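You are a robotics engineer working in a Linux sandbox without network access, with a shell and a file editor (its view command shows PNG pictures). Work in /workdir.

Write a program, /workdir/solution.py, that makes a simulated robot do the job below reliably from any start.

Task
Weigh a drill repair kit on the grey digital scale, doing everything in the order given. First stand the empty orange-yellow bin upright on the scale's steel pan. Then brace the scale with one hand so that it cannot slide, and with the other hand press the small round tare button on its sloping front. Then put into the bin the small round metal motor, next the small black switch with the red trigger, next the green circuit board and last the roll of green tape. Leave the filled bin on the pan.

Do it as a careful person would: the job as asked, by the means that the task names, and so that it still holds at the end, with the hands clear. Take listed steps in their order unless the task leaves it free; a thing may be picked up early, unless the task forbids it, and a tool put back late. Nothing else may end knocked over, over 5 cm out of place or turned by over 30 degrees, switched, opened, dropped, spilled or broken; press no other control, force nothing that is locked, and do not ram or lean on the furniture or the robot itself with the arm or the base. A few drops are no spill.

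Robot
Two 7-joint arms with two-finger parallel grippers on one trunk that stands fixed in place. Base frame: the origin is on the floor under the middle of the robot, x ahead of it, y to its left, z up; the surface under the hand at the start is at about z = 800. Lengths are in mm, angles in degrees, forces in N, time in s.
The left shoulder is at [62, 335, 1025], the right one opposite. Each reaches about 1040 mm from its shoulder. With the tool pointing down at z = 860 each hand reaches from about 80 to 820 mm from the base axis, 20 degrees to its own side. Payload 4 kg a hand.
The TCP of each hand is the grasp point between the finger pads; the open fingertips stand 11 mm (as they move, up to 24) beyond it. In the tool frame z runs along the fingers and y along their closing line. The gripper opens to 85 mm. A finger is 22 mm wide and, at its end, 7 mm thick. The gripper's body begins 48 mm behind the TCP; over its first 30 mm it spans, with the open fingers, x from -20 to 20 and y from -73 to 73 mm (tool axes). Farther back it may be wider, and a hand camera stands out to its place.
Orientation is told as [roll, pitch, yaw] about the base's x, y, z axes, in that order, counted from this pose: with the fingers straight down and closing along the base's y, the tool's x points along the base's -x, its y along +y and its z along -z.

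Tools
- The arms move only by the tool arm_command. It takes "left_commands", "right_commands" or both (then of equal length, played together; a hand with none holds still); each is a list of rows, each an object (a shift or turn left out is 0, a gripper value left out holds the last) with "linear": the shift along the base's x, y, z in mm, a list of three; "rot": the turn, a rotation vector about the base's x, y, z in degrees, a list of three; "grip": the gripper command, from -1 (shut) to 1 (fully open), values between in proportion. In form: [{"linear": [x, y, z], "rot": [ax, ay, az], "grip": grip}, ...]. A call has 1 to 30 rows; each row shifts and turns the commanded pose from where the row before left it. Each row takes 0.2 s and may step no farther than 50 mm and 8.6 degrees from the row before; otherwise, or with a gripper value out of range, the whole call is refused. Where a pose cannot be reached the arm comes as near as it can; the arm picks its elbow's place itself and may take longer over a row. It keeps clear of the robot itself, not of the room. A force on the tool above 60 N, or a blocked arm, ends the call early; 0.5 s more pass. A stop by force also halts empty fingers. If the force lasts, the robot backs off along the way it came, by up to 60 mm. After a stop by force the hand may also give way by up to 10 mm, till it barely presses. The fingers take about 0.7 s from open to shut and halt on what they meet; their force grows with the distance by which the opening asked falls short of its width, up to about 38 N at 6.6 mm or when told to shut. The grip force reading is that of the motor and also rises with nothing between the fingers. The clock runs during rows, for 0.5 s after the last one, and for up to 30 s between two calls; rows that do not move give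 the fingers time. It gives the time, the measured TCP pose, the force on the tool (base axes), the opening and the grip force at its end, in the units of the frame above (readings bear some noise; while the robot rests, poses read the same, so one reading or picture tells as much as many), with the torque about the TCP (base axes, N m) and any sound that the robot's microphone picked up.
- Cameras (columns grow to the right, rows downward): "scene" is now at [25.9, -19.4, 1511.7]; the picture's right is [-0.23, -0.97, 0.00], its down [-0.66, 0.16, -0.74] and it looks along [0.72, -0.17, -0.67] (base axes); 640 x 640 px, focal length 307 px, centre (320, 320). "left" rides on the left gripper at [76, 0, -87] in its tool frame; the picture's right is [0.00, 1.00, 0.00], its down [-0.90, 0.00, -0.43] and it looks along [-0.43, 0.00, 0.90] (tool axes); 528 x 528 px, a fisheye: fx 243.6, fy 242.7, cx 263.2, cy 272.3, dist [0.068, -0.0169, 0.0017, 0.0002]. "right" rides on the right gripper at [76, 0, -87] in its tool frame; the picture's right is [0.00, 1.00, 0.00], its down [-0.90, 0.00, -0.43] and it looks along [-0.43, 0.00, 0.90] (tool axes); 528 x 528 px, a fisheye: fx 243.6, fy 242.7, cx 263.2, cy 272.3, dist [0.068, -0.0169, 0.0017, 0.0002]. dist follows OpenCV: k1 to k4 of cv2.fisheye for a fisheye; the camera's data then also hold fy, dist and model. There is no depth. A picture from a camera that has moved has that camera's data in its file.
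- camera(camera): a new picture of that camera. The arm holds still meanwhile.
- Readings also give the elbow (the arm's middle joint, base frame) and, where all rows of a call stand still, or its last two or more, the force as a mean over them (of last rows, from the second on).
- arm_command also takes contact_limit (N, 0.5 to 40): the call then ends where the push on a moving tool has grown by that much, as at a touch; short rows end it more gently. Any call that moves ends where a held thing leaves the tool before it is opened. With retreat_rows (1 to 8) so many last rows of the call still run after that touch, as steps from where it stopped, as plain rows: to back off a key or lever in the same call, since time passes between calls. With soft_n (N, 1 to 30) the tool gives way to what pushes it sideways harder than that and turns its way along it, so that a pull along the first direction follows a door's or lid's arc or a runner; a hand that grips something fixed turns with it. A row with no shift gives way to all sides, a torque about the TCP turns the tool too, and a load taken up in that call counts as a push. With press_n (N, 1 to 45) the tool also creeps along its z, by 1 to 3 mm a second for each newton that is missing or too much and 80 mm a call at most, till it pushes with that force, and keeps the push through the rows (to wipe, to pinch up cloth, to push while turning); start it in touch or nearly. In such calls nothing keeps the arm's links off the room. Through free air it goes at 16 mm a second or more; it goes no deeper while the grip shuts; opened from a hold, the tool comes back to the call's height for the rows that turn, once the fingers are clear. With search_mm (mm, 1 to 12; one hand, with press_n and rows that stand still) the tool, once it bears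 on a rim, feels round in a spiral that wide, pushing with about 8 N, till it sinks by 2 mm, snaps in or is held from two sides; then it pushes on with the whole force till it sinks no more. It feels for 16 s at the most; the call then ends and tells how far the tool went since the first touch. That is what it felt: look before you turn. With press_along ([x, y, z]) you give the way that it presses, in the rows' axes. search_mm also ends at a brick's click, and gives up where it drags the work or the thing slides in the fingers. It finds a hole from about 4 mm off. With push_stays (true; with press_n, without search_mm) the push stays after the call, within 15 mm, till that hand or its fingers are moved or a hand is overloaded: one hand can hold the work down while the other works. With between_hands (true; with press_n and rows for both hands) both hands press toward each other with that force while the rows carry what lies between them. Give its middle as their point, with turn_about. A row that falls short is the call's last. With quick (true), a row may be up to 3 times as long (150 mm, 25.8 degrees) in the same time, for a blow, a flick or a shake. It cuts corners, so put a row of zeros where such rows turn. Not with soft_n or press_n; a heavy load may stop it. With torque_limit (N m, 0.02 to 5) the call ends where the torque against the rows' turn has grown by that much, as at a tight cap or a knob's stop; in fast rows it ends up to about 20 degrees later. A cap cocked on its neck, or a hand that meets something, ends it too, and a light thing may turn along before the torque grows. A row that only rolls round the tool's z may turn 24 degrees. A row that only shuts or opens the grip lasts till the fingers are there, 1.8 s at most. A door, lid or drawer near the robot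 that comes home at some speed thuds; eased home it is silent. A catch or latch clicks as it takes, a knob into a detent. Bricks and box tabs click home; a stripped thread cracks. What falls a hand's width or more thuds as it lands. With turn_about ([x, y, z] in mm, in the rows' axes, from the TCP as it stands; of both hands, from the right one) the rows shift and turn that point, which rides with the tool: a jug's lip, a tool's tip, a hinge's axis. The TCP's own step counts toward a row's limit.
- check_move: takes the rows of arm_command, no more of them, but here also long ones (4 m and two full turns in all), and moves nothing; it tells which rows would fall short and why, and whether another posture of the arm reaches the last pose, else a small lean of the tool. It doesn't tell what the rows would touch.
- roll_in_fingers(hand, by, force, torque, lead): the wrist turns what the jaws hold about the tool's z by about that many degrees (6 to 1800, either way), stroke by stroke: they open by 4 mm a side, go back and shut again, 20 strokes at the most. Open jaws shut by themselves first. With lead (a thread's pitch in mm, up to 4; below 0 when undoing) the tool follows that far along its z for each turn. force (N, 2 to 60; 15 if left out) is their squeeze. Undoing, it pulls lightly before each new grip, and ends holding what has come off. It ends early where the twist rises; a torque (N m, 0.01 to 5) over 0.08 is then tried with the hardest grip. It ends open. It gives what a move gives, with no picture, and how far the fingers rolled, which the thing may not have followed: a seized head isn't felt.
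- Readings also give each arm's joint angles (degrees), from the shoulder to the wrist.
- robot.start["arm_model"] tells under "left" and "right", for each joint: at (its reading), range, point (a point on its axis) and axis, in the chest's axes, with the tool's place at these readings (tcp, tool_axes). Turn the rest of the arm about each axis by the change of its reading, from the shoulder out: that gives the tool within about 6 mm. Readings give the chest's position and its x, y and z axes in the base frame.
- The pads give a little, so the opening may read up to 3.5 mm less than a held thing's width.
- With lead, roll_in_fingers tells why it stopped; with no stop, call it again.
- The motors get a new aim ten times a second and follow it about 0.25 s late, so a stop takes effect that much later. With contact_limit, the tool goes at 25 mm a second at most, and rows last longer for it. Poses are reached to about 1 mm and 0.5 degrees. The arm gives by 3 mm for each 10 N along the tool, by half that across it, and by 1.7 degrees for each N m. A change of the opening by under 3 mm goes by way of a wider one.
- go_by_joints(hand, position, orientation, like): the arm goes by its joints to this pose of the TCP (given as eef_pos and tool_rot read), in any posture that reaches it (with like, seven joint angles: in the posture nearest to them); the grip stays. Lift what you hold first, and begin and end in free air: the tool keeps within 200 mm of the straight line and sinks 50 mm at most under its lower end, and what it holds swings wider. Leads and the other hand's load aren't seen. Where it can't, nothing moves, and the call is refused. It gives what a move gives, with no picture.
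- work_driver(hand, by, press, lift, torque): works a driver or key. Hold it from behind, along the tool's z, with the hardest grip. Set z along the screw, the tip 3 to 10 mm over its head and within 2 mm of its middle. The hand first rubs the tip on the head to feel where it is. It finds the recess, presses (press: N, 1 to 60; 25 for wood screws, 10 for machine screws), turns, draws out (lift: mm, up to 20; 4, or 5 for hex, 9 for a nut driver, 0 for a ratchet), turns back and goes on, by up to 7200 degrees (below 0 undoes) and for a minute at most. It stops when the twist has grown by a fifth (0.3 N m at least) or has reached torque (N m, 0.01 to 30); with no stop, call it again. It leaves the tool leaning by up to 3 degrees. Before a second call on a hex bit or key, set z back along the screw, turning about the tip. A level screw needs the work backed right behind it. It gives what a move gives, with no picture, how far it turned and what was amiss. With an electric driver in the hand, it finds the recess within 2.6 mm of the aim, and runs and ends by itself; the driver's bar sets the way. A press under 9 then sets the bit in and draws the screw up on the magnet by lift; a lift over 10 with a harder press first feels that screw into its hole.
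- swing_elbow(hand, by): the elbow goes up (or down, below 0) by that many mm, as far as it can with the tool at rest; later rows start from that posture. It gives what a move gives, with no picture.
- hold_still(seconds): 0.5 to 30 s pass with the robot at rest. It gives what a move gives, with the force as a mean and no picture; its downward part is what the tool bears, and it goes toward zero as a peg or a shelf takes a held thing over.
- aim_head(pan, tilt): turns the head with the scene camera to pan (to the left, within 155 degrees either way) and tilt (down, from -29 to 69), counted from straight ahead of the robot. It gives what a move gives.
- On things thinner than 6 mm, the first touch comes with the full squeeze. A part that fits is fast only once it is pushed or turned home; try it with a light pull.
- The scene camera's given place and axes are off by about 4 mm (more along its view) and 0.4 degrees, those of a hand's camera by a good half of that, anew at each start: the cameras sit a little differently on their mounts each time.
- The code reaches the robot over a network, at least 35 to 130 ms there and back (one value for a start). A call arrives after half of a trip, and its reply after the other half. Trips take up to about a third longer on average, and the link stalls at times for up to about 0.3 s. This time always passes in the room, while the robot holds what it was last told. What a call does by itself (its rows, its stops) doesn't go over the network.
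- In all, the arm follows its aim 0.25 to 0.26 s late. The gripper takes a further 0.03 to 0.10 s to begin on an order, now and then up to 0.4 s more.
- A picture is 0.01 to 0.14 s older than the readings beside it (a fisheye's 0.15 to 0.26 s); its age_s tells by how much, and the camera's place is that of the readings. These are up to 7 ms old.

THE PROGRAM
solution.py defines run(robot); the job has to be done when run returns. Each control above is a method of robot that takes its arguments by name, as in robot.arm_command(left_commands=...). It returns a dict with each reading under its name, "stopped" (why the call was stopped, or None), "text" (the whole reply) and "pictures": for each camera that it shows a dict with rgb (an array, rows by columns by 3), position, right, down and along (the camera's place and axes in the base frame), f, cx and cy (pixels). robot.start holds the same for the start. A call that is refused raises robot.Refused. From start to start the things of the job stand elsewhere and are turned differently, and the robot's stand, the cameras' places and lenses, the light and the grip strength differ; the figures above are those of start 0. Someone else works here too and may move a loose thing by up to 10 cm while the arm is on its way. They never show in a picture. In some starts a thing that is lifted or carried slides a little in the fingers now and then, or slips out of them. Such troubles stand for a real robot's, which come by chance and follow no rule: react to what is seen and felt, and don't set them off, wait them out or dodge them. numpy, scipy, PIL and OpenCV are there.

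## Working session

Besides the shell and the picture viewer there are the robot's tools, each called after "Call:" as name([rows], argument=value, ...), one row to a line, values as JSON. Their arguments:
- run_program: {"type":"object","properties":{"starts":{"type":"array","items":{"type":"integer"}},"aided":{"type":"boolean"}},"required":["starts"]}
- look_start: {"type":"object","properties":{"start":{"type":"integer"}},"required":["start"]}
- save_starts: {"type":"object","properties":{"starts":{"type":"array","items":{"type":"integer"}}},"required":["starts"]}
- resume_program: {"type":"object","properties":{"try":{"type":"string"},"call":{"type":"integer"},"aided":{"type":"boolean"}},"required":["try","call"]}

Start 0 reads:
clock: 0.0
left_eef_pos: [541.4, 48.0, 1117.1]
left_tool_rot: [0.0, 0.0, 0.0]
left_ft_force: [0.3, 0.8, -0.5]
left_torque: [0.02, 0.01, 0.0]
left_opening: 85.0
left_grip_force: 0.2
left_joint angles: [24.6, 37.3, -15.3, 41.6, 9.4, 101.9, 145.1]
left_elbow: [293.8, 231.9, 1356.9]
right_eef_pos: [417.1, -348.9, 1133.4]
right_tool_rot: [0.0, -0.1, -0.1]
right_ft_force: [-0.7, -0.6, -0.7]
right_torque: [-0.01, 0.01, 0.02]
right_opening: 85.3
right_grip_force: 0.0
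right_joint angles: [116.5, -34.8, 74.9, 85.7, 34.3, 102.0, 143.4]
right_elbow: [174.9, -535.5, 1372.9]
chest position: [0.1, 0.0, 1024.7]
chest axes: [[1.0, -0.0002, 0.0], [0.0002, 1.0, 0.0], [0.0, 0.0, 1.0]]
head pan, tilt: [-13.3, 42.4]
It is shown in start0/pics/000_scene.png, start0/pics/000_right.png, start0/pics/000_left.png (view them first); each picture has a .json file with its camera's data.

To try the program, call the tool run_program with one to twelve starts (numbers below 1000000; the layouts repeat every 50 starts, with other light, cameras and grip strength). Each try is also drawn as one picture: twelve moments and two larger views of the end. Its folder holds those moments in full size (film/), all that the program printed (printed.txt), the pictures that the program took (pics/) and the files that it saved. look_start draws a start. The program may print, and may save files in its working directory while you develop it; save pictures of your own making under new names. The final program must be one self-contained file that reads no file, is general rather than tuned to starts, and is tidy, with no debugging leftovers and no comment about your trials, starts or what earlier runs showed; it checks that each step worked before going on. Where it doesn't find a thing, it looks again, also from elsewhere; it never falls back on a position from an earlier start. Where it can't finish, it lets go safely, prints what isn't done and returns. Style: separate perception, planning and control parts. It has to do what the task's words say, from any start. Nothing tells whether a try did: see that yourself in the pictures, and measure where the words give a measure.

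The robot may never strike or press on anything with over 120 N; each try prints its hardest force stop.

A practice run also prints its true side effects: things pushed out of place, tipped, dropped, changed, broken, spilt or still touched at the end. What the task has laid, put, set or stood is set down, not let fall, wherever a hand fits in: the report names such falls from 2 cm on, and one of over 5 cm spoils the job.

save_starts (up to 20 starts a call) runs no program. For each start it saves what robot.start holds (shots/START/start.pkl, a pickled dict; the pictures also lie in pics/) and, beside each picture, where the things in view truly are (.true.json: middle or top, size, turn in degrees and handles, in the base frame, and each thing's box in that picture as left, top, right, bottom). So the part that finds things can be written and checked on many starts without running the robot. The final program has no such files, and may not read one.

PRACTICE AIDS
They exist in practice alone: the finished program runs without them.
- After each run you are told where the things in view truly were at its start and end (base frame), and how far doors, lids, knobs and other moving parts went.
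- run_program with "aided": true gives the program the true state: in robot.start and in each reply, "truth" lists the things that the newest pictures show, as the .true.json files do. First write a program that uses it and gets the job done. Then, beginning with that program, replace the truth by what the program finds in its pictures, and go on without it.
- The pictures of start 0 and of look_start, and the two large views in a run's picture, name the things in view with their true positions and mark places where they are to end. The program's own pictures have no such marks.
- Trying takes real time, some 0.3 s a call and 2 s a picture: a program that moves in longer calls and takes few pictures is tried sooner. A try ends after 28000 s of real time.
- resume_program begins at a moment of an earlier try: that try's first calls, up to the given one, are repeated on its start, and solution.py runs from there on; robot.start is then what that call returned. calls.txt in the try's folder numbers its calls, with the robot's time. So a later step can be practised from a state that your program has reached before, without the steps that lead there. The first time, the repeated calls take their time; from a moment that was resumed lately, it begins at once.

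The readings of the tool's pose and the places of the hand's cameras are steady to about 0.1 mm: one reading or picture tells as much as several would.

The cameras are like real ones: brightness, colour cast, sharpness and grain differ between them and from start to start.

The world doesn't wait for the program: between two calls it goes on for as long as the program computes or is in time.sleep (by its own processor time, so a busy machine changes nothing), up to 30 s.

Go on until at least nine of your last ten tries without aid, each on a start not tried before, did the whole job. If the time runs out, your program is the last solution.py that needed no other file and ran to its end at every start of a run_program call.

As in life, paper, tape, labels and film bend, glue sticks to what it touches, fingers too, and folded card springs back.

```bash
cd /workdir; ls -laR . | head -50; cat start0/pics/*.json; nproc; free -g; python3 -c "import cv2, scipy, numpy; print(cv2.__version__, scipy.__version__, numpy.__version__)"; pip list 2>/dev/null
```

```text
.:
total 16
drwxr-xr-x  4 agent agent 4096 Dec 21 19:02 .
drwxr-xr-x 22 root  root  4096 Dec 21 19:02 ..
drwxr-xr-x  2 agent agent 4096 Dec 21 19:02 pics
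drwxr-xr-x  3 agent agent 4096 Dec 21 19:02 start0

./pics:
total 8
drwxr-xr-x 2 agent agent 4096 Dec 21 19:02 .
drwxr-xr-x 4 agent agent 4096 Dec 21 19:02 ..

./start0:
total 12
drwxr-xr-x 3 agent agent 4096 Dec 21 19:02 .
drwxr-xr-x 4 agent agent 4096 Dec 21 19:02 ..
drwxr-xr-x 2 agent agent 4096 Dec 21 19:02 pics

./start0/pics:
total 1296
drwxr-xr-x 2 agent agent   4096 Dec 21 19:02 .
drwxr-xr-x 3 agent agent   4096 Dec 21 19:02 ..
-rw-r--r-- 1 agent agent    267 Jan  1  1970 000_left.json
-rw-r--r-- 1 agent agent 343986 Jan  1  1970 000_left.png
-rw-r--r-- 1 agent agent    269 Jan  1  1970 000_right.json
-rw-r--r-- 1 agent agent 361177 Jan  1  1970 000_right.png
-rw-r--r-- 1 agent agent    195 Jan  1  1970 000_scene.json
-rw-r--r-- 1 agent agent 595530 Jan  1  1970 000_scene.png
{"position": [466.1, 48.5, 1204.1], "right": [0.0001, 1.0, 0.0003], "down": [0.9031, -0.0002, 0.4296], "along": [0.4296, 0.0002, -0.9031], "f": 243.6, "cx": 263.2, "cy": 272.3, "fy": 242.7, "dist": [0.068, -0.0169, 0.0017, 0.0002], "model": "fisheye", "age_s": 0.222}{"position": [341.1, -347.9, 1221.2], "right": [0.0009, 1.0, 0.0008], "down": [0.9026, -0.0012, 0.4306], "along": [0.4306, 0.0004, -0.9026], "f": 243.6, "cx": 263.2, "cy": 272.3, "fy": 242.7, "dist": [0.068, -0.0169, 0.0017, 0.0002], "model": "fisheye", "age_s": 0.216}{"position": [25.9, -19.4, 1511.7], "right": [-0.2308, -0.973, 0.0], "down": [-0.6565, 0.1557, -0.7381], "along": [0.7181, -0.1704, -0.6747], "f": 306.7, "cx": 320.0, "cy": 320.0, "age_s": 0.031}2
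               total        used        free      shared  buff/cache   available
Mem:               3           0           3           0           0           3
Swap:              0           0           0
4.12.0 1.16.1 2.3.5
```

View /workdir/start0/pics/000_scene.png

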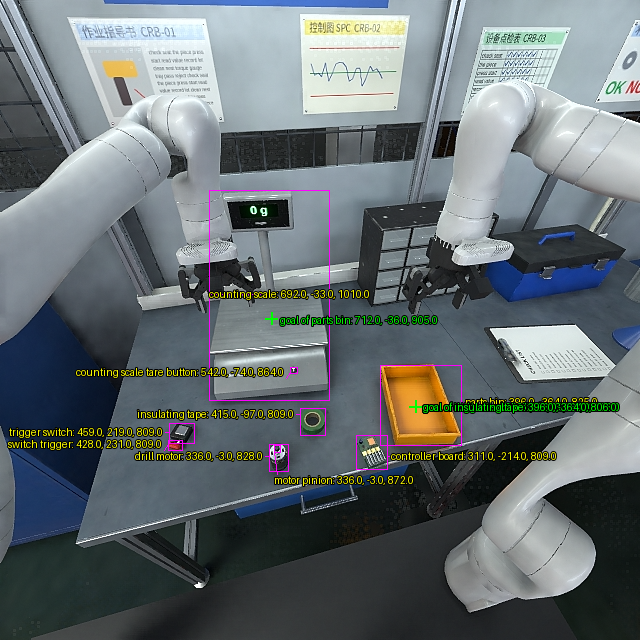

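View /workdir/start0/pics/000_right.png

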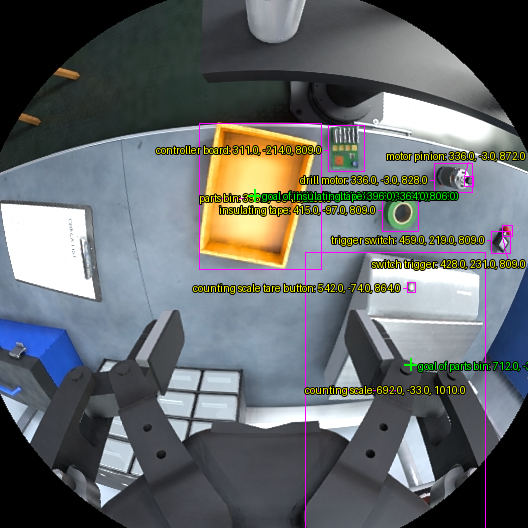

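View /workdir/start0/pics/000_left.png

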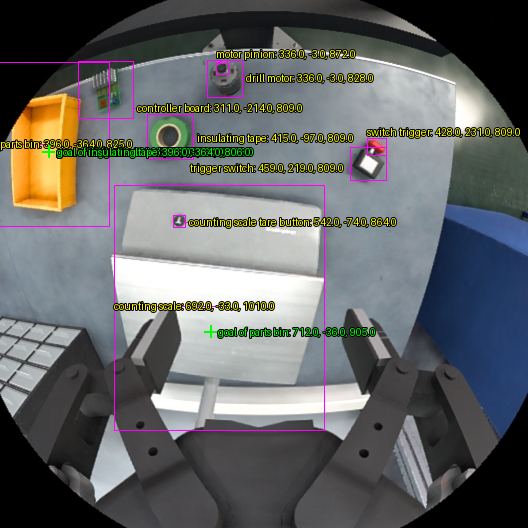

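Call:
save_starts(starts=[0,1,2,3,4,5,6,7,8,9,10,11,12,13,14,15,16,17,18,19])

```text
shots/0: start.pkl, pics/000_scene.true.json, pics/000_right.true.json, pics/000_left.true.json
shots/1: start.pkl, pics/000_scene.true.json, pics/000_right.true.json, pics/000_left.true.json
shots/2: start.pkl, pics/000_scene.true.json, pics/000_right.true.json, pics/000_left.true.json
shots/3: start.pkl, pics/000_scene.true.json, pics/000_right.true.json, pics/000_left.true.json
shots/4: start.pkl, pics/000_scene.true.json, pics/000_right.true.json, pics/000_left.true.json
shots/5: start.pkl, pics/000_scene.true.json, pics/000_right.true.json, pics/000_left.true.json
shots/6: start.pkl, pics/000_scene.true.json, pics/000_right.true.json, pics/000_left.true.json
shots/7: start.pkl, pics/000_scene.true.json, pics/000_right.true.json, pics/000_left.true.json
shots/8: start.pkl, pics/000_scene.true.json, pics/000_right.true.json, pics/000_left.true.json
shots/9: start.pkl, pics/000_scene.true.json, pics/000_right.true.json, pics/000_left.true.json
shots/10: start.pkl, pics/000_scene.true.json, pics/000_right.true.json, pics/000_left.true.json
shots/11: start.pkl, pics/000_scene.true.json, pics/000_right.true.json, pics/000_left.true.json
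shots/12: start.pkl, pics/000_scene.true.json, pics/000_right.true.json, pics/000_left.true.json
shots/13: start.pkl, pics/000_scene.true.json, pics/000_right.true.json, pics/000_left.true.json
shots/14: start.pkl, pics/000_scene.true.json, pics/000_right.true.json, pics/000_left.true.json
shots/15: start.pkl, pics/000_scene.true.json, pics/000_right.true.json, pics/000_left.true.json
shots/16: start.pkl, pics/000_scene.true.json, pics/000_right.true.json, pics/000_left.true.json
shots/17: start.pkl, pics/000_scene.true.json, pics/000_right.true.json, pics/000_left.true.json
shots/18: start.pkl, pics/000_scene.true.json, pics/000_right.true.json, pics/000_left.true.json
shots/19: start.pkl, pics/000_scene.true.json, pics/000_right.true.json, pics/000_left.true.json
```

```bash
cd /workdir; ls -R shots/0; cat shots/0/pics/000_scene.true.json; python3 -c "
import pickle
d=pickle.load(open('shots/0/start.pkl','rb'))
for k,v in d.items():
    if k=='pictures':
        for c,p in v.items(): print(c,{a:(b if a!='rgb' else b.shape) for a,b in p.items()})
    else: print(repr(k),repr(v))
"
```

```text
shots/0:
pics
start.pkl

shots/0/pics:
000_left.json
000_left.png
000_left.true.json
000_right.json
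000_right.png
000_right.true.json
000_scene.json
000_scene.png
000_scene.true.json
{"time_s": 0.0, "things": [{"name": "parts bin", "centre": [396.0, -364.0, 825.0], "size": [200.0, 140.0, 50.0], "yaw": -12.0, "tilt": 0, "foot_top_z": [800.0, 850.0], "box": [380, 365, 461, 445]}, {"name": "counting scale pan", "top": [712.0, -36.0, 905.0], "size": [296.0, 220.0], "yaw": -97.0}, {"name": "counting scale", "centre": [692.0, -33.0, 1010.0], "size": [320.0, 360.0, 420.0], "yaw": -97.0, "tilt": 0, "foot_top_z": [800.0, 1220.0], "box": [209, 190, 329, 400]}, {"name": "counting scale tare button", "centre": [542.0, -74.0, 864.0], "handles": [[541.0, -74.0, 866.0]], "moves": "slides", "axis": [0.51, -0.07, -0.86], "now": -0.0, "shut_open": [0.0, 2.0], "box": [290, 367, 297, 373]}, {"name": "drill motor", "centre": [336.0, -3.0, 828.0], "size": [38.0, 38.0, 57.0], "yaw": 72.0, "tilt": 0, "foot_top_z": [800.0, 857.0], "box": [269, 444, 288, 471]}, {"name": "trigger switch", "centre": [459.0, 219.0, 809.0], "size": [34.0, 42.0, 18.0], "yaw": 153.0, "tilt": 0, "foot_top_z": [800.0, 818.0], "box": [169, 423, 194, 443]}, {"name": "controller board", "centre": [311.0, -214.0, 809.0], "size": [70.0, 46.0, 18.0], "yaw": 5.0, "tilt": 0, "foot_top_z": [800.0, 818.0], "box": [356, 435, 387, 469]}, {"name": "insulating tape", "centre": [415.0, -97.0, 809.0], "size": [62.0, 62.0, 19.0], "yaw": 81.0, "tilt": 0, "foot_top_z": [800.0, 819.0], "box": [300, 408, 325, 435]}, {"name": "motor pinion", "centre": [336.0, -3.0, 872.0], "moves": "slides", "axis": [0.0, 0.0, -1.0], "now": 0.0, "shut_open": [0.0, 6.0], "box": [274, 445, 280, 452]}, {"name": "switch trigger", "centre": [428.0, 231.0, 809.0], "handles": [[423.0, 234.0, 809.0]], "moves": "slides", "axis": [0.89, -0.46, 0.0], "now": -0.0, "shut_open":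 [0.0, 7.0], "box": [168, 440, 182, 450]}]}'stopped' None
'text' 'clock: 0.0\nleft_eef_pos: [541.4, 48.0, 1117.1]\nleft_tool_rot: [0.0, 0.0, 0.0]\nleft_ft_force: [0.3, 0.8, -0.5]\nleft_torque: [0.02, 0.01, 0.0]\nleft_opening: 85.0\nleft_grip_force: 0.2\nleft_joint angles: [24.6, 37.3, -15.3, 41.6, 9.4, 101.9, 145.1]\nleft_elbow: [293.8, 231.9, 1356.9]\nright_eef_pos: [417.1, -348.9, 1133.4]\nright_tool_rot: [0.0, -0.1, -0.1]\nright_ft_force: [-0.7, -0.6, -0.7]\nright_torque: [-0.01, 0.01, 0.02]\nright_opening: 85.3\nright_grip_force: 0.0\nright_joint angles: [116.5, -34.8, 74.9, 85.7, 34.3, 102.0, 143.4]\nright_elbow: [174.9, -535.5, 1372.9]\nchest position: [0.1, 0.0, 1024.7]\nchest axes: [[1.0, -0.0002, 0.0], [0.0002, 1.0, 0.0], [0.0, 0.0, 1.0]]\nhead pan, tilt: [-13.3, 42.4]'
'clock' 0.0
'left_eef_pos' [541.4, 48.0, 1117.1]
'left_tool_rot' [0.0, 0.0, 0.0]
'left_ft_force' [0.3, 0.8, -0.5]
'left_torque' [0.02, 0.01, 0.0]
'left_opening' 85.0
'left_grip_force' 0.2
'left_joint angles' [24.6, 37.3, -15.3, 41.6, 9.4, 101.9, 145.1]
'left_elbow' [293.8, 231.9, 1356.9]
'right_eef_pos' [417.1, -348.9, 1133.4]
'right_tool_rot' [0.0, -0.1, -0.1]
'right_ft_force' [-0.7, -0.6, -0.7]
'right_torque' [-0.01, 0.01, 0.02]
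'right_opening' 85.3
'right_grip_force' 0.0
'right_joint angles' [116.5, -34.8, 74.9, 85.7, 34.3, 102.0, 143.4]
'right_elbow' [174.9, -535.5, 1372.9]
'chest position' [0.1, 0.0, 1024.7]
'chest axes' [[1.0, -0.0002, 0.0], [0.0002, 1.0, 0.0], [0.0, 0.0, 1.0]]
'head pan, tilt' [-13.3, 42.4]
scene {'position': array([  25.9,  -19.4, 1511.7]), 'right': array([-0.2308, -0.973 ,  0.    ]), 'down': array([-0.6565,  0.1557, -0.7381]), 'along': array([ 0.7181, -0.1704, -0.6747]), 'f': 306.7, 'cx': 320.0, 'cy': 320.0, 'age_s': 0.031, 'rgb': (640, 640, 3)}
right {'position': array([ 341.1, -347.9, 1221.2]), 'right': array([9.e-04, 1.e+00, 8.e-04]), 'down': array([ 0.9026, -0.0012,  0.4306]), 'along': array([ 4.306e-01,  4.000e-04, -9.026e-01]), 'f': 243.6, 'cx': 263.2, 'cy': 272.3, 'fy': 242.7, 'dist': array([ 0.068 , -0.0169,  0.0017,  0.0002]), 'model': 'fisheye', 'age_s': 0.216, 'rgb': (528, 528, 3)}
left {'position': array([ 466.1,   48.5, 1204.1]), 'right': array([1.e-04, 1.e+00, 3.e-04]), 'down': array([ 9.031e-01, -2.000e-04,  4.296e-01]), 'along': array([ 4.296e-01,  2.000e-04, -9.031e-01]), 'f': 243.6, 'cx': 263.2, 'cy': 272.3, 'fy': 242.7, 'dist': array([ 0.068 , -0.0169,  0.0017,  0.0002]), 'model': 'fisheye', 'age_s': 0.222, 'rgb': (528, 528, 3)}
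'arm_model' {'left': {'at': [24.59, 37.31, -15.31, 41.57, 9.42, 101.95, 145.1], 'range': [[-175.0, 175.0], [-126.0, 126.0], [-175.0, 175.0], [2.0, 145.0], [-175.0, 175.0], [-117.0, 117.0], [-175.0, 175.0]], 'point': [[60.0, 330.0, -128.4], [62.2, 334.9, 0.0], [180.8, 287.6, 167.3], [293.0, 229.5, 335.7], [456.5, 107.8, 379.9], [541.3, 48.3, 401.8], [541.2, 48.2, 234.4]], 'axis': [[0.0, 0.0, -1.0], [0.4161, 0.9093, 0.0], [0.5511, -0.2522, 0.7954], [0.5924, 0.7896, -0.1601], [0.8023, -0.5599, 0.2072], [0.5723, 0.82, 0.0], [0.0001, -0.0001, -1.0]], 'slides': [False, False, False, False, False, False, False], 'tcp': [541.3, 48.2, 92.3], 'tool_axes': [[-1.0, 0.0002, -0.0001], [0.0002, 1.0, -0.0001], [0.0001, -0.0001, -1.0]]}, 'right': {'at': [116.47, -34.8, 74.9, 85.75, 34.33, 101.99, 143.38], 'range': [[-175.0, 175.0], [-126.0, 126.0], [-175.0, 175.0], [2.0, 145.0], [-175.0, 175.0], [-117.0, 117.0], [-175.0, 175.0]], 'point': [[60.0, -330.0, -128.4], [64.8, -327.6, 0.0], [124.0, -432.2, 172.7], [173.8, -535.9, 349.0], [333.8, -410.8, 396.1], [417.0, -349.0, 418.3], [417.1, -348.8, 250.8]], 'axis': [[0.0, 0.0, 1.0], [-0.8951, -0.4458, 0.0], [-0.2544, 0.5109, -0.8211], [-0.5866, 0.5935, 0.5511], [-0.7856, -0.5823, -0.2091], [-0.5954, 0.8034, -0.0005], [-0.0014, -0.0004, 1.0]], 'slides': [False, False, False, False, False, False, False], 'tcp': [417.3, -348.7, 108.8], 'tool_axes': [[-1.0, 0.0014, -0.0014], [0.0014, 1.0, 0.0004], [0.0014, 0.0004, -1.0]]}}
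```

Call:
save_starts(starts=[20,21,22,23,24,25,26,27,28,29])

```text
shots/20: start.pkl, pics/000_scene.true.json, pics/000_right.true.json, pics/000_left.true.json
shots/21: start.pkl, pics/000_scene.true.json, pics/000_right.true.json, pics/000_left.true.json
shots/22: start.pkl, pics/000_scene.true.json, pics/000_right.true.json, pics/000_left.true.json
shots/23: start.pkl, pics/000_scene.true.json, pics/000_right.true.json, pics/000_left.true.json
shots/24: start.pkl, pics/000_scene.true.json, pics/000_right.true.json, pics/000_left.true.json
shots/25: start.pkl, pics/000_scene.true.json, pics/000_right.true.json, pics/000_left.true.json
shots/26: start.pkl, pics/000_scene.true.json, pics/000_right.true.json, pics/000_left.true.json
shots/27: start.pkl, pics/000_scene.true.json, pics/000_right.true.json, pics/000_left.true.json
shots/28: start.pkl, pics/000_scene.true.json, pics/000_right.true.json, pics/000_left.true.json
shots/29: start.pkl, pics/000_scene.true.json, pics/000_right.true.json, pics/000_left.true.json
```

```bash
cd /workdir; mkdir -p dev; cat > dev/lay.py <<'E'
import json,pickle,glob,numpy as np,cv2,os
for s in sorted(int(x) for x in os.listdir('shots')):
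    d=pickle.load(open(f'shots/{s}/start.pkl','rb'))
    T={}
    for c in ['scene','left','right']:
        for t in json.load(open(f'shots/{s}/pics/000_{c}.true.json'))['things']: T.setdefault(t['name'],t)
    o=f'{s:2d} '
    for n in ['parts bin','counting scale pan','counting scale tare button','drill motor','trigger switch','controller board','insulating tape']:
        t=T.get(n)
        if t is None: o+=' none |';continue
        p=t.get('centre',t.get('top'))
        o+=f"{p[0]:4.0f},{p[1]:4.0f},{p[2]:3.0f} {t.get('yaw',0):4.0f}|"
    print(o)
    print('      ',[T[n].get('size') for n in T if 'size' in T[n]] if s<4 else '', d['left_eef_pos'],d['right_eef_pos'],d['head pan, tilt'],d['chest position'],d['pictures']['scene']['f'], set(T)-{'parts bin','counting scale pan','counting scale tare button','drill motor','trigger switch','controller board','insulating tape','counting scale','motor pinion','switch trigger'})
E
python3 dev/lay.py
python3 - <<'E'
import cv2,numpy as np
for k in range(3):
    ims=[cv2.imread(f'/workdir/shots/{s}/pics/000_scene.png') for s in range(k*6+1,k*6+7)]
    cv2.imwrite(f'/workdir/dev/m{k}.png',np.vstack([np.hstack(ims[:3]),np.hstack(ims[3:])]))
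E
```

```text
 0  396,-364,825  -12| 712, -36,905  -97| 542, -74,864    0| 336,  -3,828   72| 459, 219,809  153| 311,-214,809    5| 415, -97,809   81|
       [[200.0, 140.0, 50.0], [296.0, 220.0], [320.0, 360.0, 420.0], [38.0, 38.0, 57.0], [34.0, 42.0, 18.0], [70.0, 46.0, 18.0], [62.0, 62.0, 19.0]] [541.4, 48.0, 1117.1] [417.1, -348.9, 1133.4] [-13.3, 42.4] [0.1, 0.0, 1024.7] 306.7 set()
 1  528,-331,825  -63| 911, 117,905  -84| 755,  40,864    0| 607, 451,828  116| 456, 332,809  -45| 488,-104,809  -66| 592,  43,809  142|
       [[200.0, 140.0, 50.0], [296.0, 220.0], [320.0, 360.0, 420.0], [38.0, 38.0, 57.0], [34.0, 42.0, 18.0], [70.0, 46.0, 18.0], [62.0, 62.0, 19.0]] [391.0, 241.9, 1165.4] [345.3, -149.4, 1184.7] [-3.1, 42.7] [0.0, -0.1, 1024.8] 290.5 set()
 2  565,-196,825 -173| 750, 268,905  -90| 586, 208,864    0| 454, 330,828  -58| 464, 394,809 -115| 408, -30,809   93| 521,  30,809  -28|
       [[200.0, 140.0, 50.0], [296.0, 220.0], [320.0, 360.0, 420.0], [38.0, 38.0, 57.0], [34.0, 42.0, 18.0], [70.0, 46.0, 18.0], [62.0, 62.0, 19.0]] [356.8, 289.9, 1152.9] [372.3, -54.6, 1144.3] [9.8, 39.1] [-0.1, -0.1, 1024.6] 290.3 set()
 3  368,-318,825   51| 616, 262,905  -86| 457, 191,864    0| 310, 302,828   45| 308, 235,809  -35| 342,  33,809 -158| 298, 143,809 -163|
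       [[200.0, 140.0, 50.0], [296.0, 220.0], [320.0, 360.0, 420.0], [38.0, 38.0, 57.0], [34.0, 42.0, 18.0], [70.0, 46.0, 18.0], [62.0, 62.0, 19.0]] [461.3, 287.9, 1092.3] [443.9, -118.8, 1123.8] [5.3, 45.3] [-0.1, 0.0, 1024.7] 303.0 {'crib counter first drawer'}
 4  728,-327,825  164| 900, 125,905  -90| 736,  65,864    0| 536, 247,828 -106| 601, 331,809  -17| 490,-261,809  144| 488, 106,809   22|
        [410.1, 207.8, 1160.4] [318.1, -566.5, 1159.9] [1.1, 48.5] [-0.0, 0.1, 1024.6] 239.5 set()
 5  373,-169,825   68| 750, 317,905  -90| 586, 257,864    0| 511, 423,828  102| 308, 187,809    7| 475, 235,809  -72| 395, 440,809  148|
        [400.6, 367.2, 1183.8] [376.1, -6.5, 1102.3] [10.4, 45.6] [0.1, 0.1, 1024.9] 328.1 set()
 6  598,-298,825   90| 744, 273,905  -95| 576, 226,864    0| 400, 210,828  178| 550,  57,809  173| 462,  31,809 -165| 331,  54,809   -3|
        [404.2, 219.2, 1144.4] [432.3, -157.0, 1114.4] [7.7, 42.3] [0.0, 0.2, 1024.9] 268.3 {'crib counter first drawer'}
 7  574,-264,825   44| 700,  74,905  -90| 536,  14,864    0| 404, 320,828 -163| 250, 174,809  143| 359,-311,809   -2| 400,-135,809  -98|
        [437.0, 143.1, 1095.7] [418.2, -191.1, 1110.1] [-6.5, 47.8] [-0.1, -0.1, 1024.9] 240.2 {'top left small parts cabinet drawer', 'crib counter first drawer'}
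 8  621,-286,825   94| 950, 187,905  -90| 786, 127,864    0| 500, 196,828    6| 709, 331,809  -86| 690,-101,809   88| 693,  85,809 -113|
        [416.0, 196.2, 1125.7] [437.4, -141.9, 1122.9] [-1.3, 34.0] [0.0, -0.1, 1024.9] 250.1 set()
 9  315,-254,825   16| 743,  42,905  -87| 583, -26,864    0| 248, 146,829 -129| 367, 162,809   17| 432,  60,809   91| 256, -68,810 -169|
        [351.5, 133.7, 1168.2] [404.0, -219.5, 1097.3] [-7.0, 47.2] [-0.0, 0.3, 1024.5] 285.7 {'top left small parts cabinet drawer'}
10  421,-169,825  149| 801,-112,905 -100| 629,-141,864    0| 423, 235,828  138| 535,  28,809  106| 352,  97,809  -76| 447, 112,809  -44|
        [416.2, 196.0, 1112.4] [420.1, -186.7, 1118.5] [0.2, 48.5] [0.1, 0.1, 1024.8] 260.2 {'crib counter first drawer'}
11  643,-381,825  126| 850,  78,905  -90| none | 513, 256,828  -52| 496, 105,809  179| 658,-156,809  -53| 436,  17,809 -113|
        [419.6, 188.0, 1128.5] [393.0, -238.8, 1109.7] [-6.3, 46.6] [0.0, 0.0, 1024.9] 288.8 {'crib counter first drawer'}
12  425,-332,825   75| 750, 102,905  -90| 586,  42,864    0| 407,  66,828  149| 450, 239,809    9| 319, -85,809   84| 462,-114,809 -108|
        [446.5, 109.5, 1104.3] [424.1, -177.4, 1135.1] [-6.0, 42.4] [0.1, -0.1, 1024.9] 241.4 {'crib counter first drawer'}
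13  620,-407,825 -131| 796,  48,905  -93| 630,  -4,864    0| 550, 274,828 -149| 355, 122,809   97| 369,-278,809  -97| 472,-108,809  169|
        [359.0, 112.1, 1175.6] [392.6, -239.4, 1172.9] [-5.7, 49.6] [0.2, 0.2, 1024.8] 274.3 set()
14  739, -65,825  -56| 920, 431,905  -83| 765, 351,864    0| 575, 584,828  107| 502, 610,809 -122| 556, 183,809  126| 622, 347,809    2|
        [343.9, 305.3, 1189.6] [389.9, -446.3, 1123.0] [21.6, 39.0] [-0.1, -0.0, 1024.9] 247.8 {'funnel', 'clipboard'}
15  532,-433,825   48| 886, 126,905  -88| 725,  59,864    0| 611, 285,828  110| 427,  27,809  126| 624, -92,809   -1| 600,  92,809  162|
        [413.9, 201.0, 1090.5] [413.3, -201.5, 1118.1] [-7.2, 46.2] [-0.0, -0.3, 1024.7] 297.7 set()
16  642,-265,825  167| 795,  53,905  -95| 627,   8,864    0| 411, 209,828  -47| 535, 214,809   39| 358,-267,809  -49| 520,  75,809  -39|
        [424.7, 176.2, 1103.5] [405.4, -217.4, 1104.0] [-0.5, 44.7] [0.2, 0.1, 1024.7] 318.5 {'crib counter first drawer'}
17  646,-254,825  -34| 791, 155,905  -97| 621, 116,864    0| 504, 244,828  109| 493,  28,809  160| 432, -81,809 -167| 413, 287,809   -1|
        [390.3, 243.4, 1143.1] [427.5, -169.6, 1138.5] [3.3, 47.0] [-0.0, 0.1, 1024.8] 281.4 {'crib counter first drawer'}
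18  497,-344,825    5| 824,  66,905  -84| none | 318, 192,828 -179| 291, 381,809  -86| 578,-169,809   94| 477, 155,809  -77|
        [427.8, 168.3, 1126.0] [407.6, -212.9, 1112.7] [3.7, 46.9] [0.0, 0.0, 1024.7] 244.8 {'crib counter first drawer'}
19  410,-325,825 -153| 610,  63,905  -90| 446,   4,864    0| 509, 447,828   66| 341, 419,809  -48| 358,   9,809  166| 331, 108,809   73|
        [338.1, 164.8, 1194.5] [354.5, -125.8, 1160.6] [-0.8, 42.2] [0.1, -0.0, 1024.8] 241.3 set()
20  347,-268,825  -57| 647, 264,905  -86| 489, 192,864    0| 276, 342,828  -20| 365,   2,809 -144| 275, -26,809   45| 516, -53,809  133|
        [417.0, 193.4, 1148.3] [361.3, -105.3, 1172.4] [5.4, 47.6] [-0.1, 0.1, 1024.7] 312.5 set()
21  652,-304,825  174| 866, 252,905 -104| 693, 232,864    0| 530, 326,828  119| 383, 221,809  173| 536,  87,809   46| 361,  91,810  116|
        [412.0, 204.1, 1149.4] [453.7, -75.2, 1126.5] [6.9, 48.1] [0.1, -0.1, 1024.9] 295.2 {'crib counter first drawer'}
22  695,-345,825   -5| 832, 206,905 -104| 659, 187,864    0| 482, 448,828   22| 465,  56,809 -171| 586,-176,809 -160| 544, 170,809 -178|
        [338.5, 164.0, 1188.3] [327.0, -551.5, 1108.9] [6.0, 46.5] [-0.0, 0.0, 1024.7] 276.2 {'clipboard'}
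23  472,-466,825  153| 700, -49,905  -90| 536,-109,864    0| 385,  83,828  -35| 442,-108,809   40| 256,-392,809 -158| 461,-280,809   80|
        [540.6, 55.4, 1066.1] [449.0, -437.9, 1114.2] [-17.9, 43.4] [0.1, 0.2, 1024.9] 301.8 {'crib counter first drawer', 'third left small parts cabinet drawer', 'second second small parts cabinet drawer', 'top second small parts cabinet drawer', 'top left small parts cabinet drawer', 'second left small parts cabinet drawer'}
24  975,-137,825   45| 839, 152,905  -45| 765,  -6,864    0| 577, 181,828 -171| 418, -26,809  111| 716,-179,809    3| 587,-195,809 -100|
        [421.5, 184.5, 1109.1] [414.2, -199.9, 1117.8] [8.7, 44.9] [0.1, -0.0, 1024.7] 259.4 set()
25  588,-530,825  -70| 644,  63,905  -98| 474,  26,864    0| 262, 186,828   60| 411,-176,809   80| 263,-438,809  -84| 533,-173,809   37|
        [459.7, 11.6, 1167.8] [388.1, -380.5, 1174.9] [-8.0, 47.2] [-0.0, -0.0, 1024.7] 311.0 set()
26  506,-288,825  118| 674, 206,905 -105| 501, 190,864    0| 307, 250,828 -112| 388, 167,809 -173| 401, -90,809   78| 260, 119,810 -165|
        [421.3, 184.3, 1099.6] [441.5, -128.2, 1126.9] [6.9, 48.1] [0.3, 0.0, 1024.8] 238.7 {'crib counter first drawer'}
27  821,-305,825  121| 900,  75,905  -90| 736,  15,864    0| 644, 329,828  -25| 659, 160,809 -168| 575, -70,809   14| 617,  46,809   96|
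        [354.3, 126.5, 1193.2] [312.1, -569.8, 1094.0] [-1.0, 39.0] [0.0, 0.0, 1024.9] 315.1 set()
28  680,-389,825  -13| 816, -57,905  -92| 651,-112,864    0| 400, 333,828  -70| 398,-178,809   -6| 499,-447,809   24| 447, -96,809   69|
        [541.6, 44.2, 1098.9] [433.2, -327.9, 1099.5] [-0.3, 44.2] [-0.1, -0.1, 1025.0] 250.5 {'crib counter first drawer'}
29  642,-370,825   96| 771,  50,905  -90| 607, -10,864    0| 304, 287,828 -156| 359, 115,809 -151| 460,-189,809  156| 474,  31,809 -138|
        [361.9, 102.5, 1156.5] [395.1, -235.5, 1149.6] [-1.7, 43.8] [-0.1, -0.1, 1024.9] 301.6 set()
```

View /workdir/dev/m0.png

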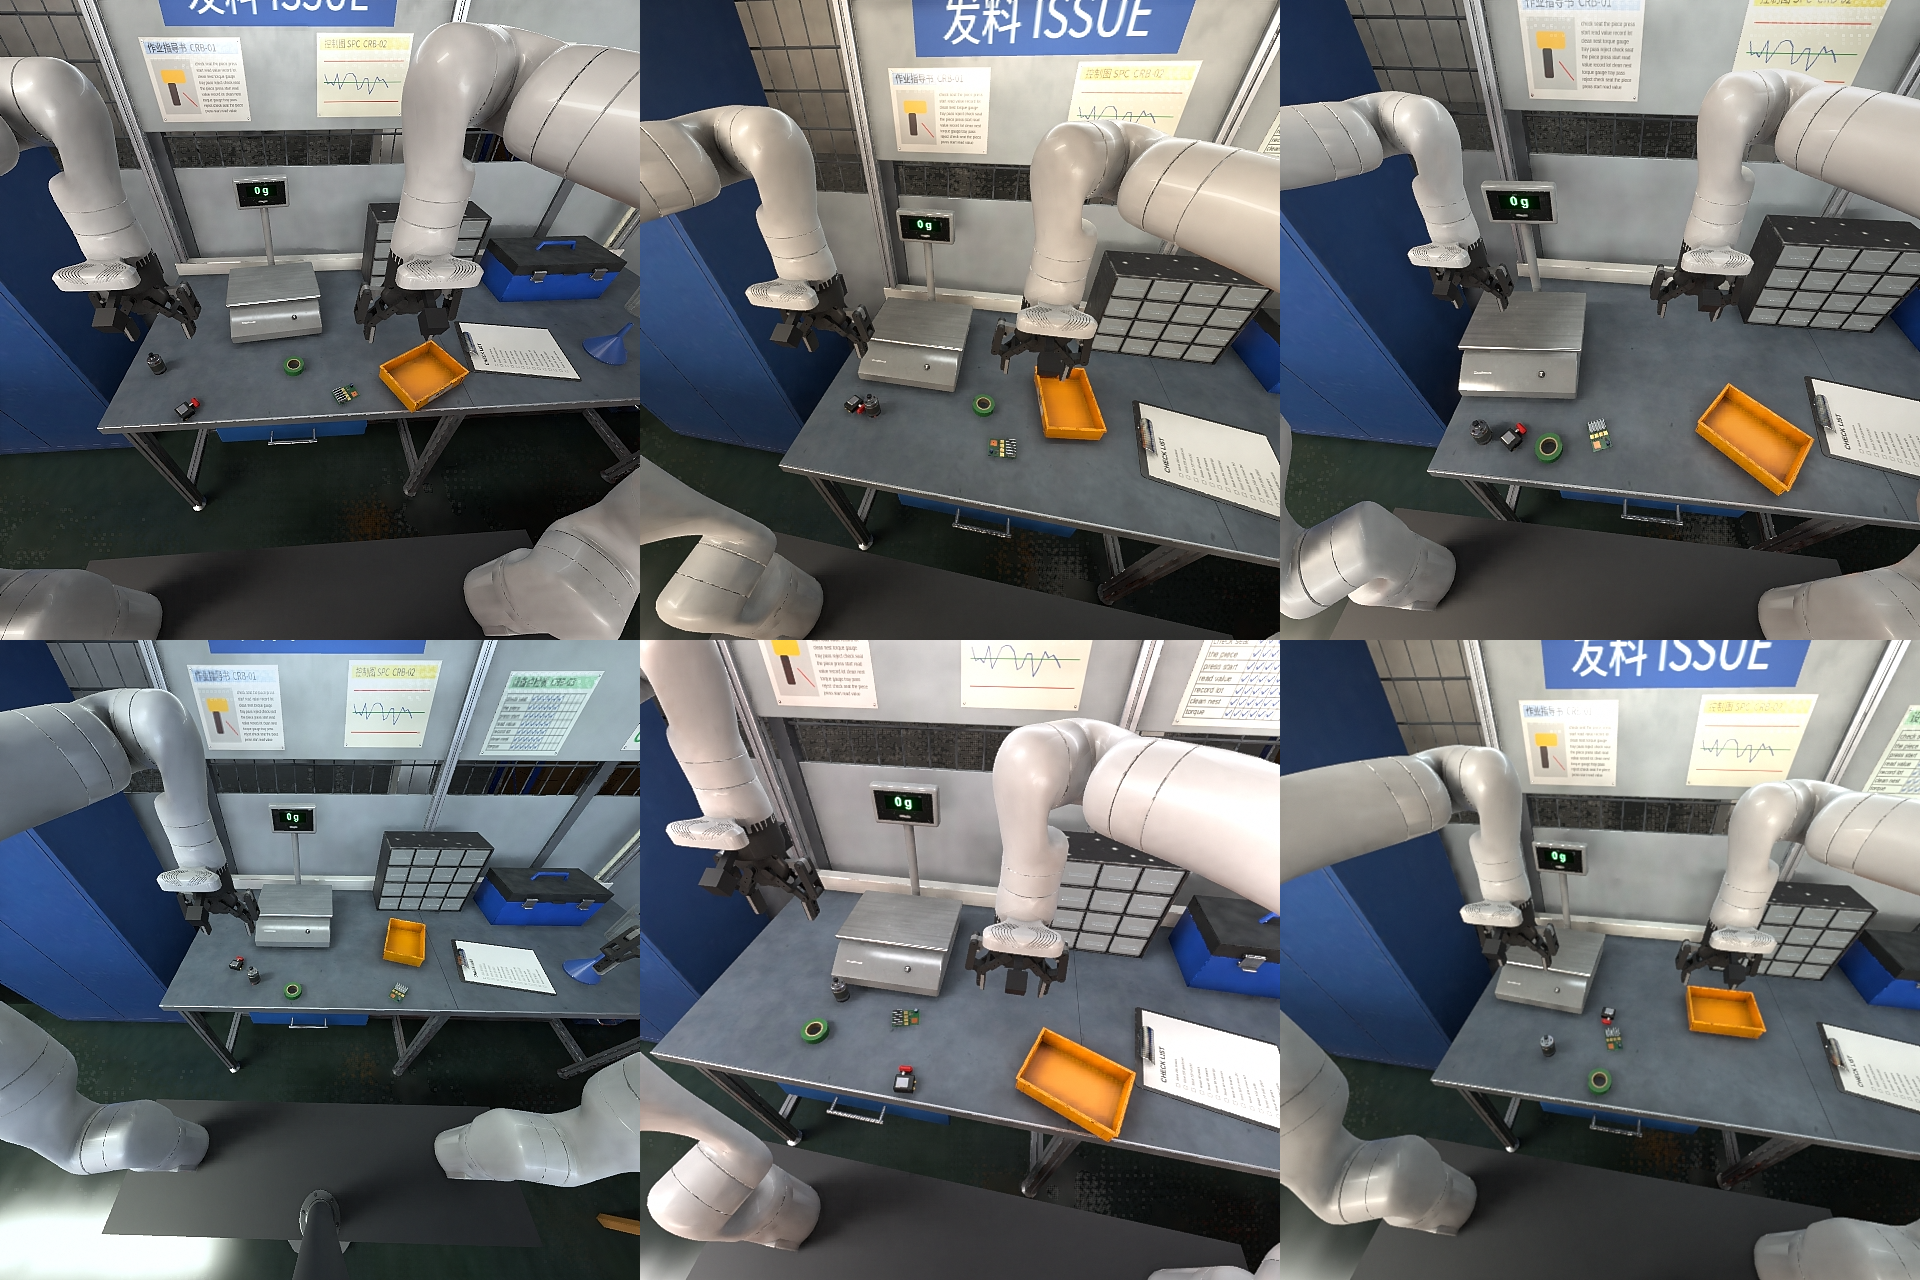

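View /workdir/dev/m1.png

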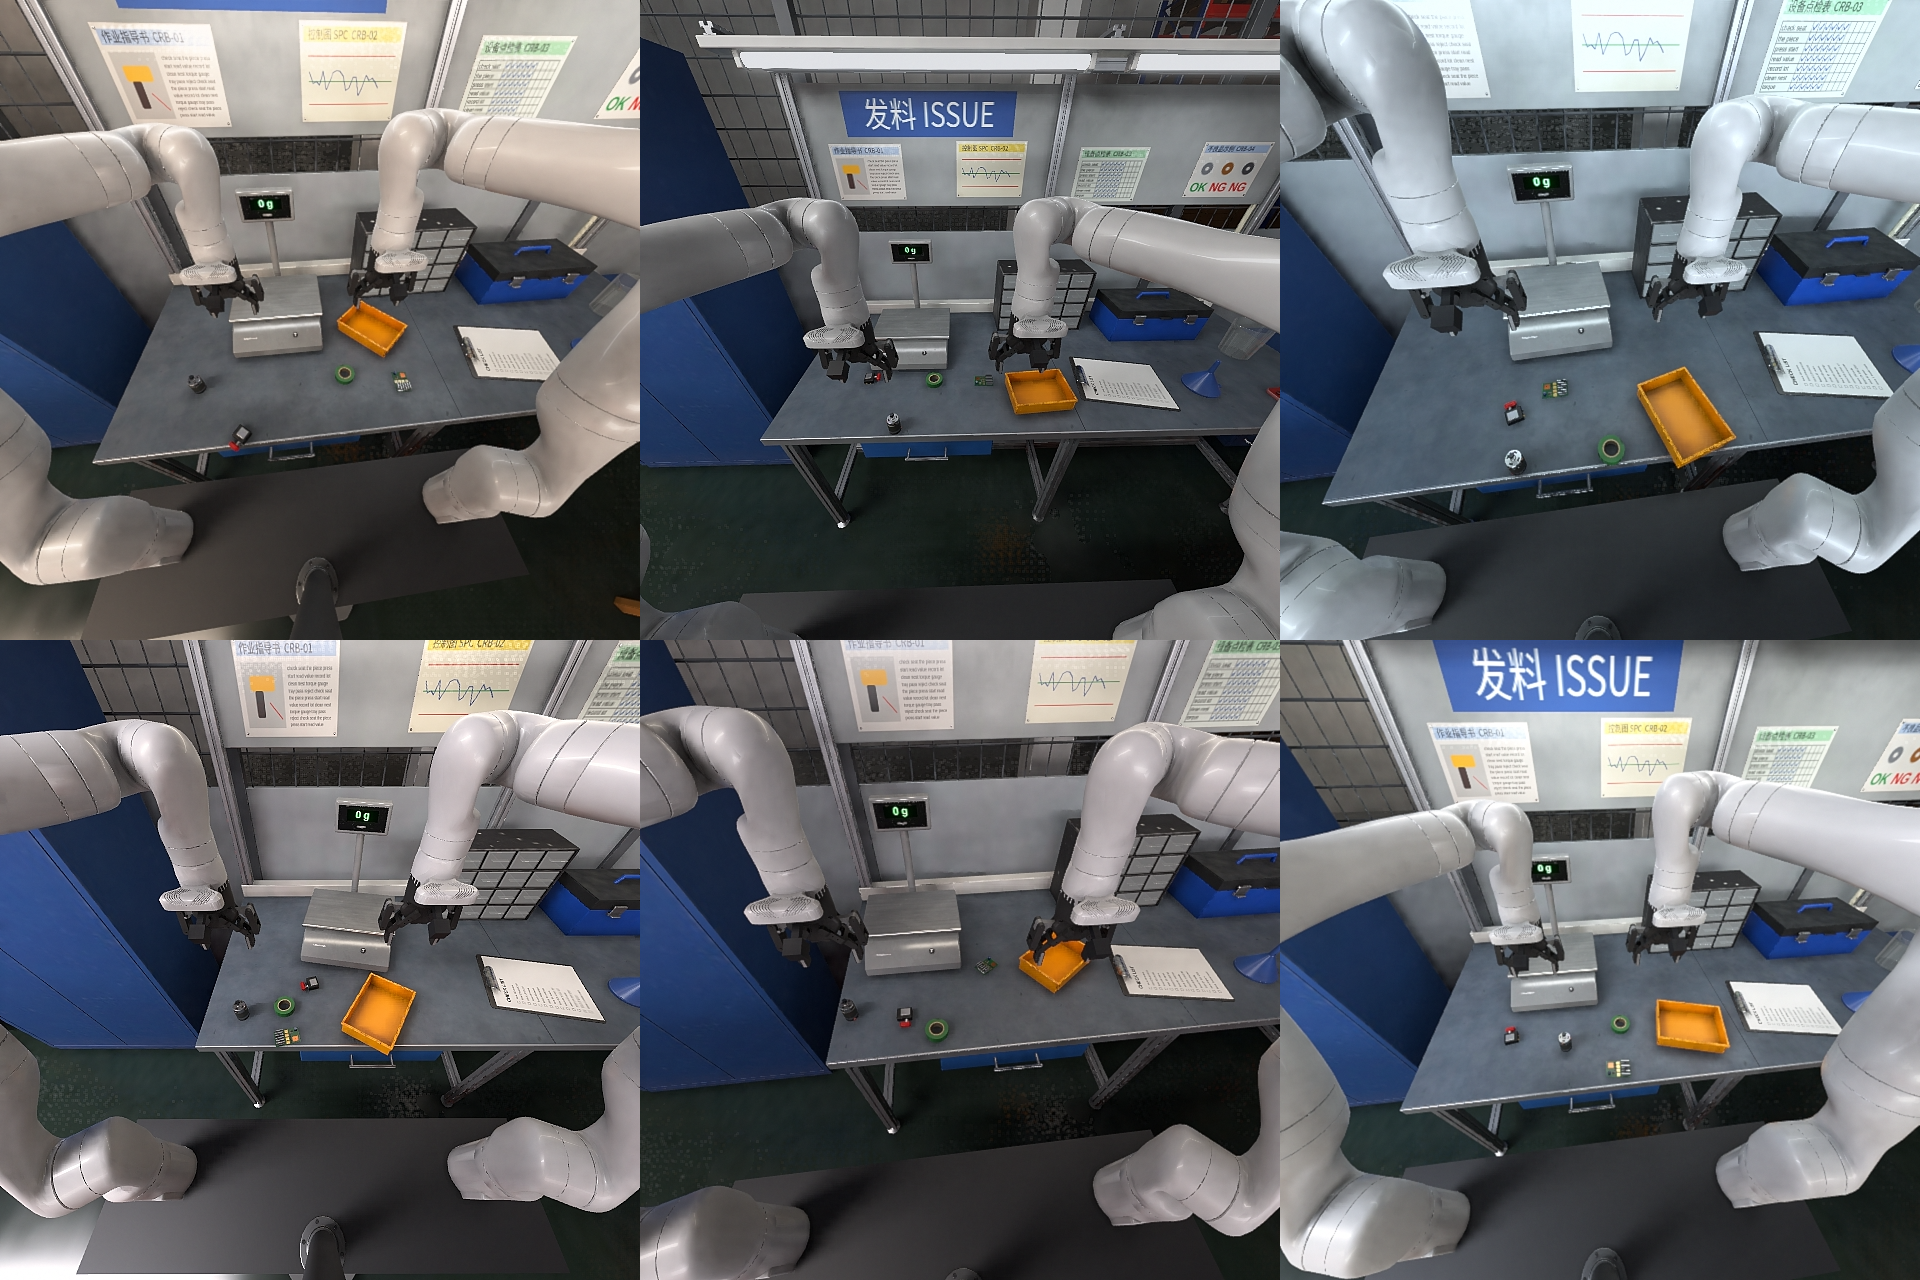

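View /workdir/dev/m2.png

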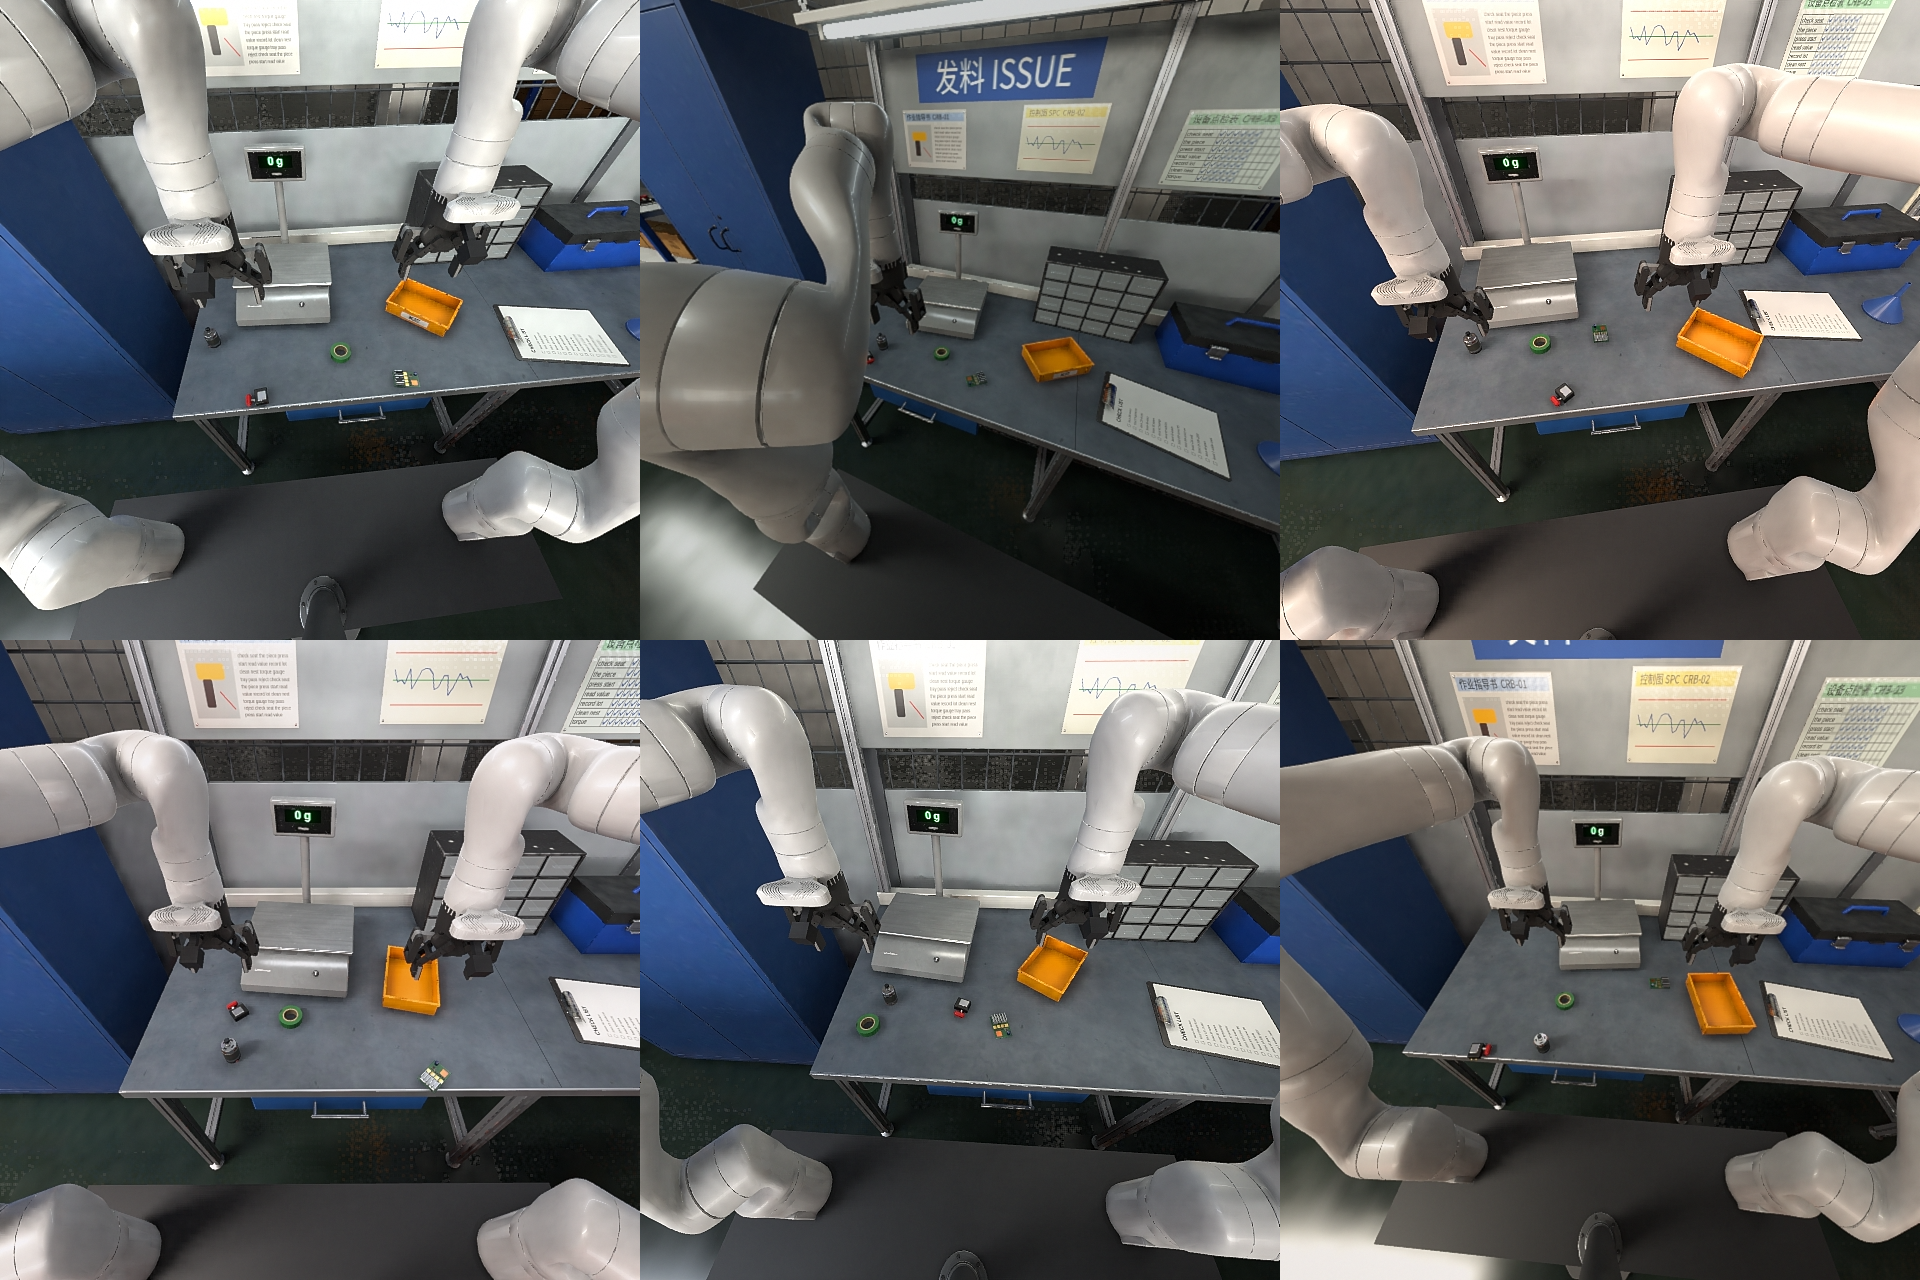

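```bash
cd /workdir; python3 - <<'E'
import cv2,numpy as np
ims=[cv2.imread(f'/workdir/shots/{s}/pics/000_scene.png') for s in (24,25,22,27,19,20)]
cv2.imwrite(f'/workdir/dev/m0.png',np.vstack([np.hstack(ims[:3]),np.hstack(ims[3:])]))
ims=[cv2.imread(f'/workdir/shots/{s}/pics/000_{c}.png') for s,c in ((3,'left'),(5,'left'),(19,'left'),(20,'right'),(26,'left'),(24,'left'))]
cv2.imwrite(f'/workdir/dev/m1.png',np.vstack([np.hstack(ims[:3]),np.hstack(ims[3:])]))
E
```

```text
(no output)
```

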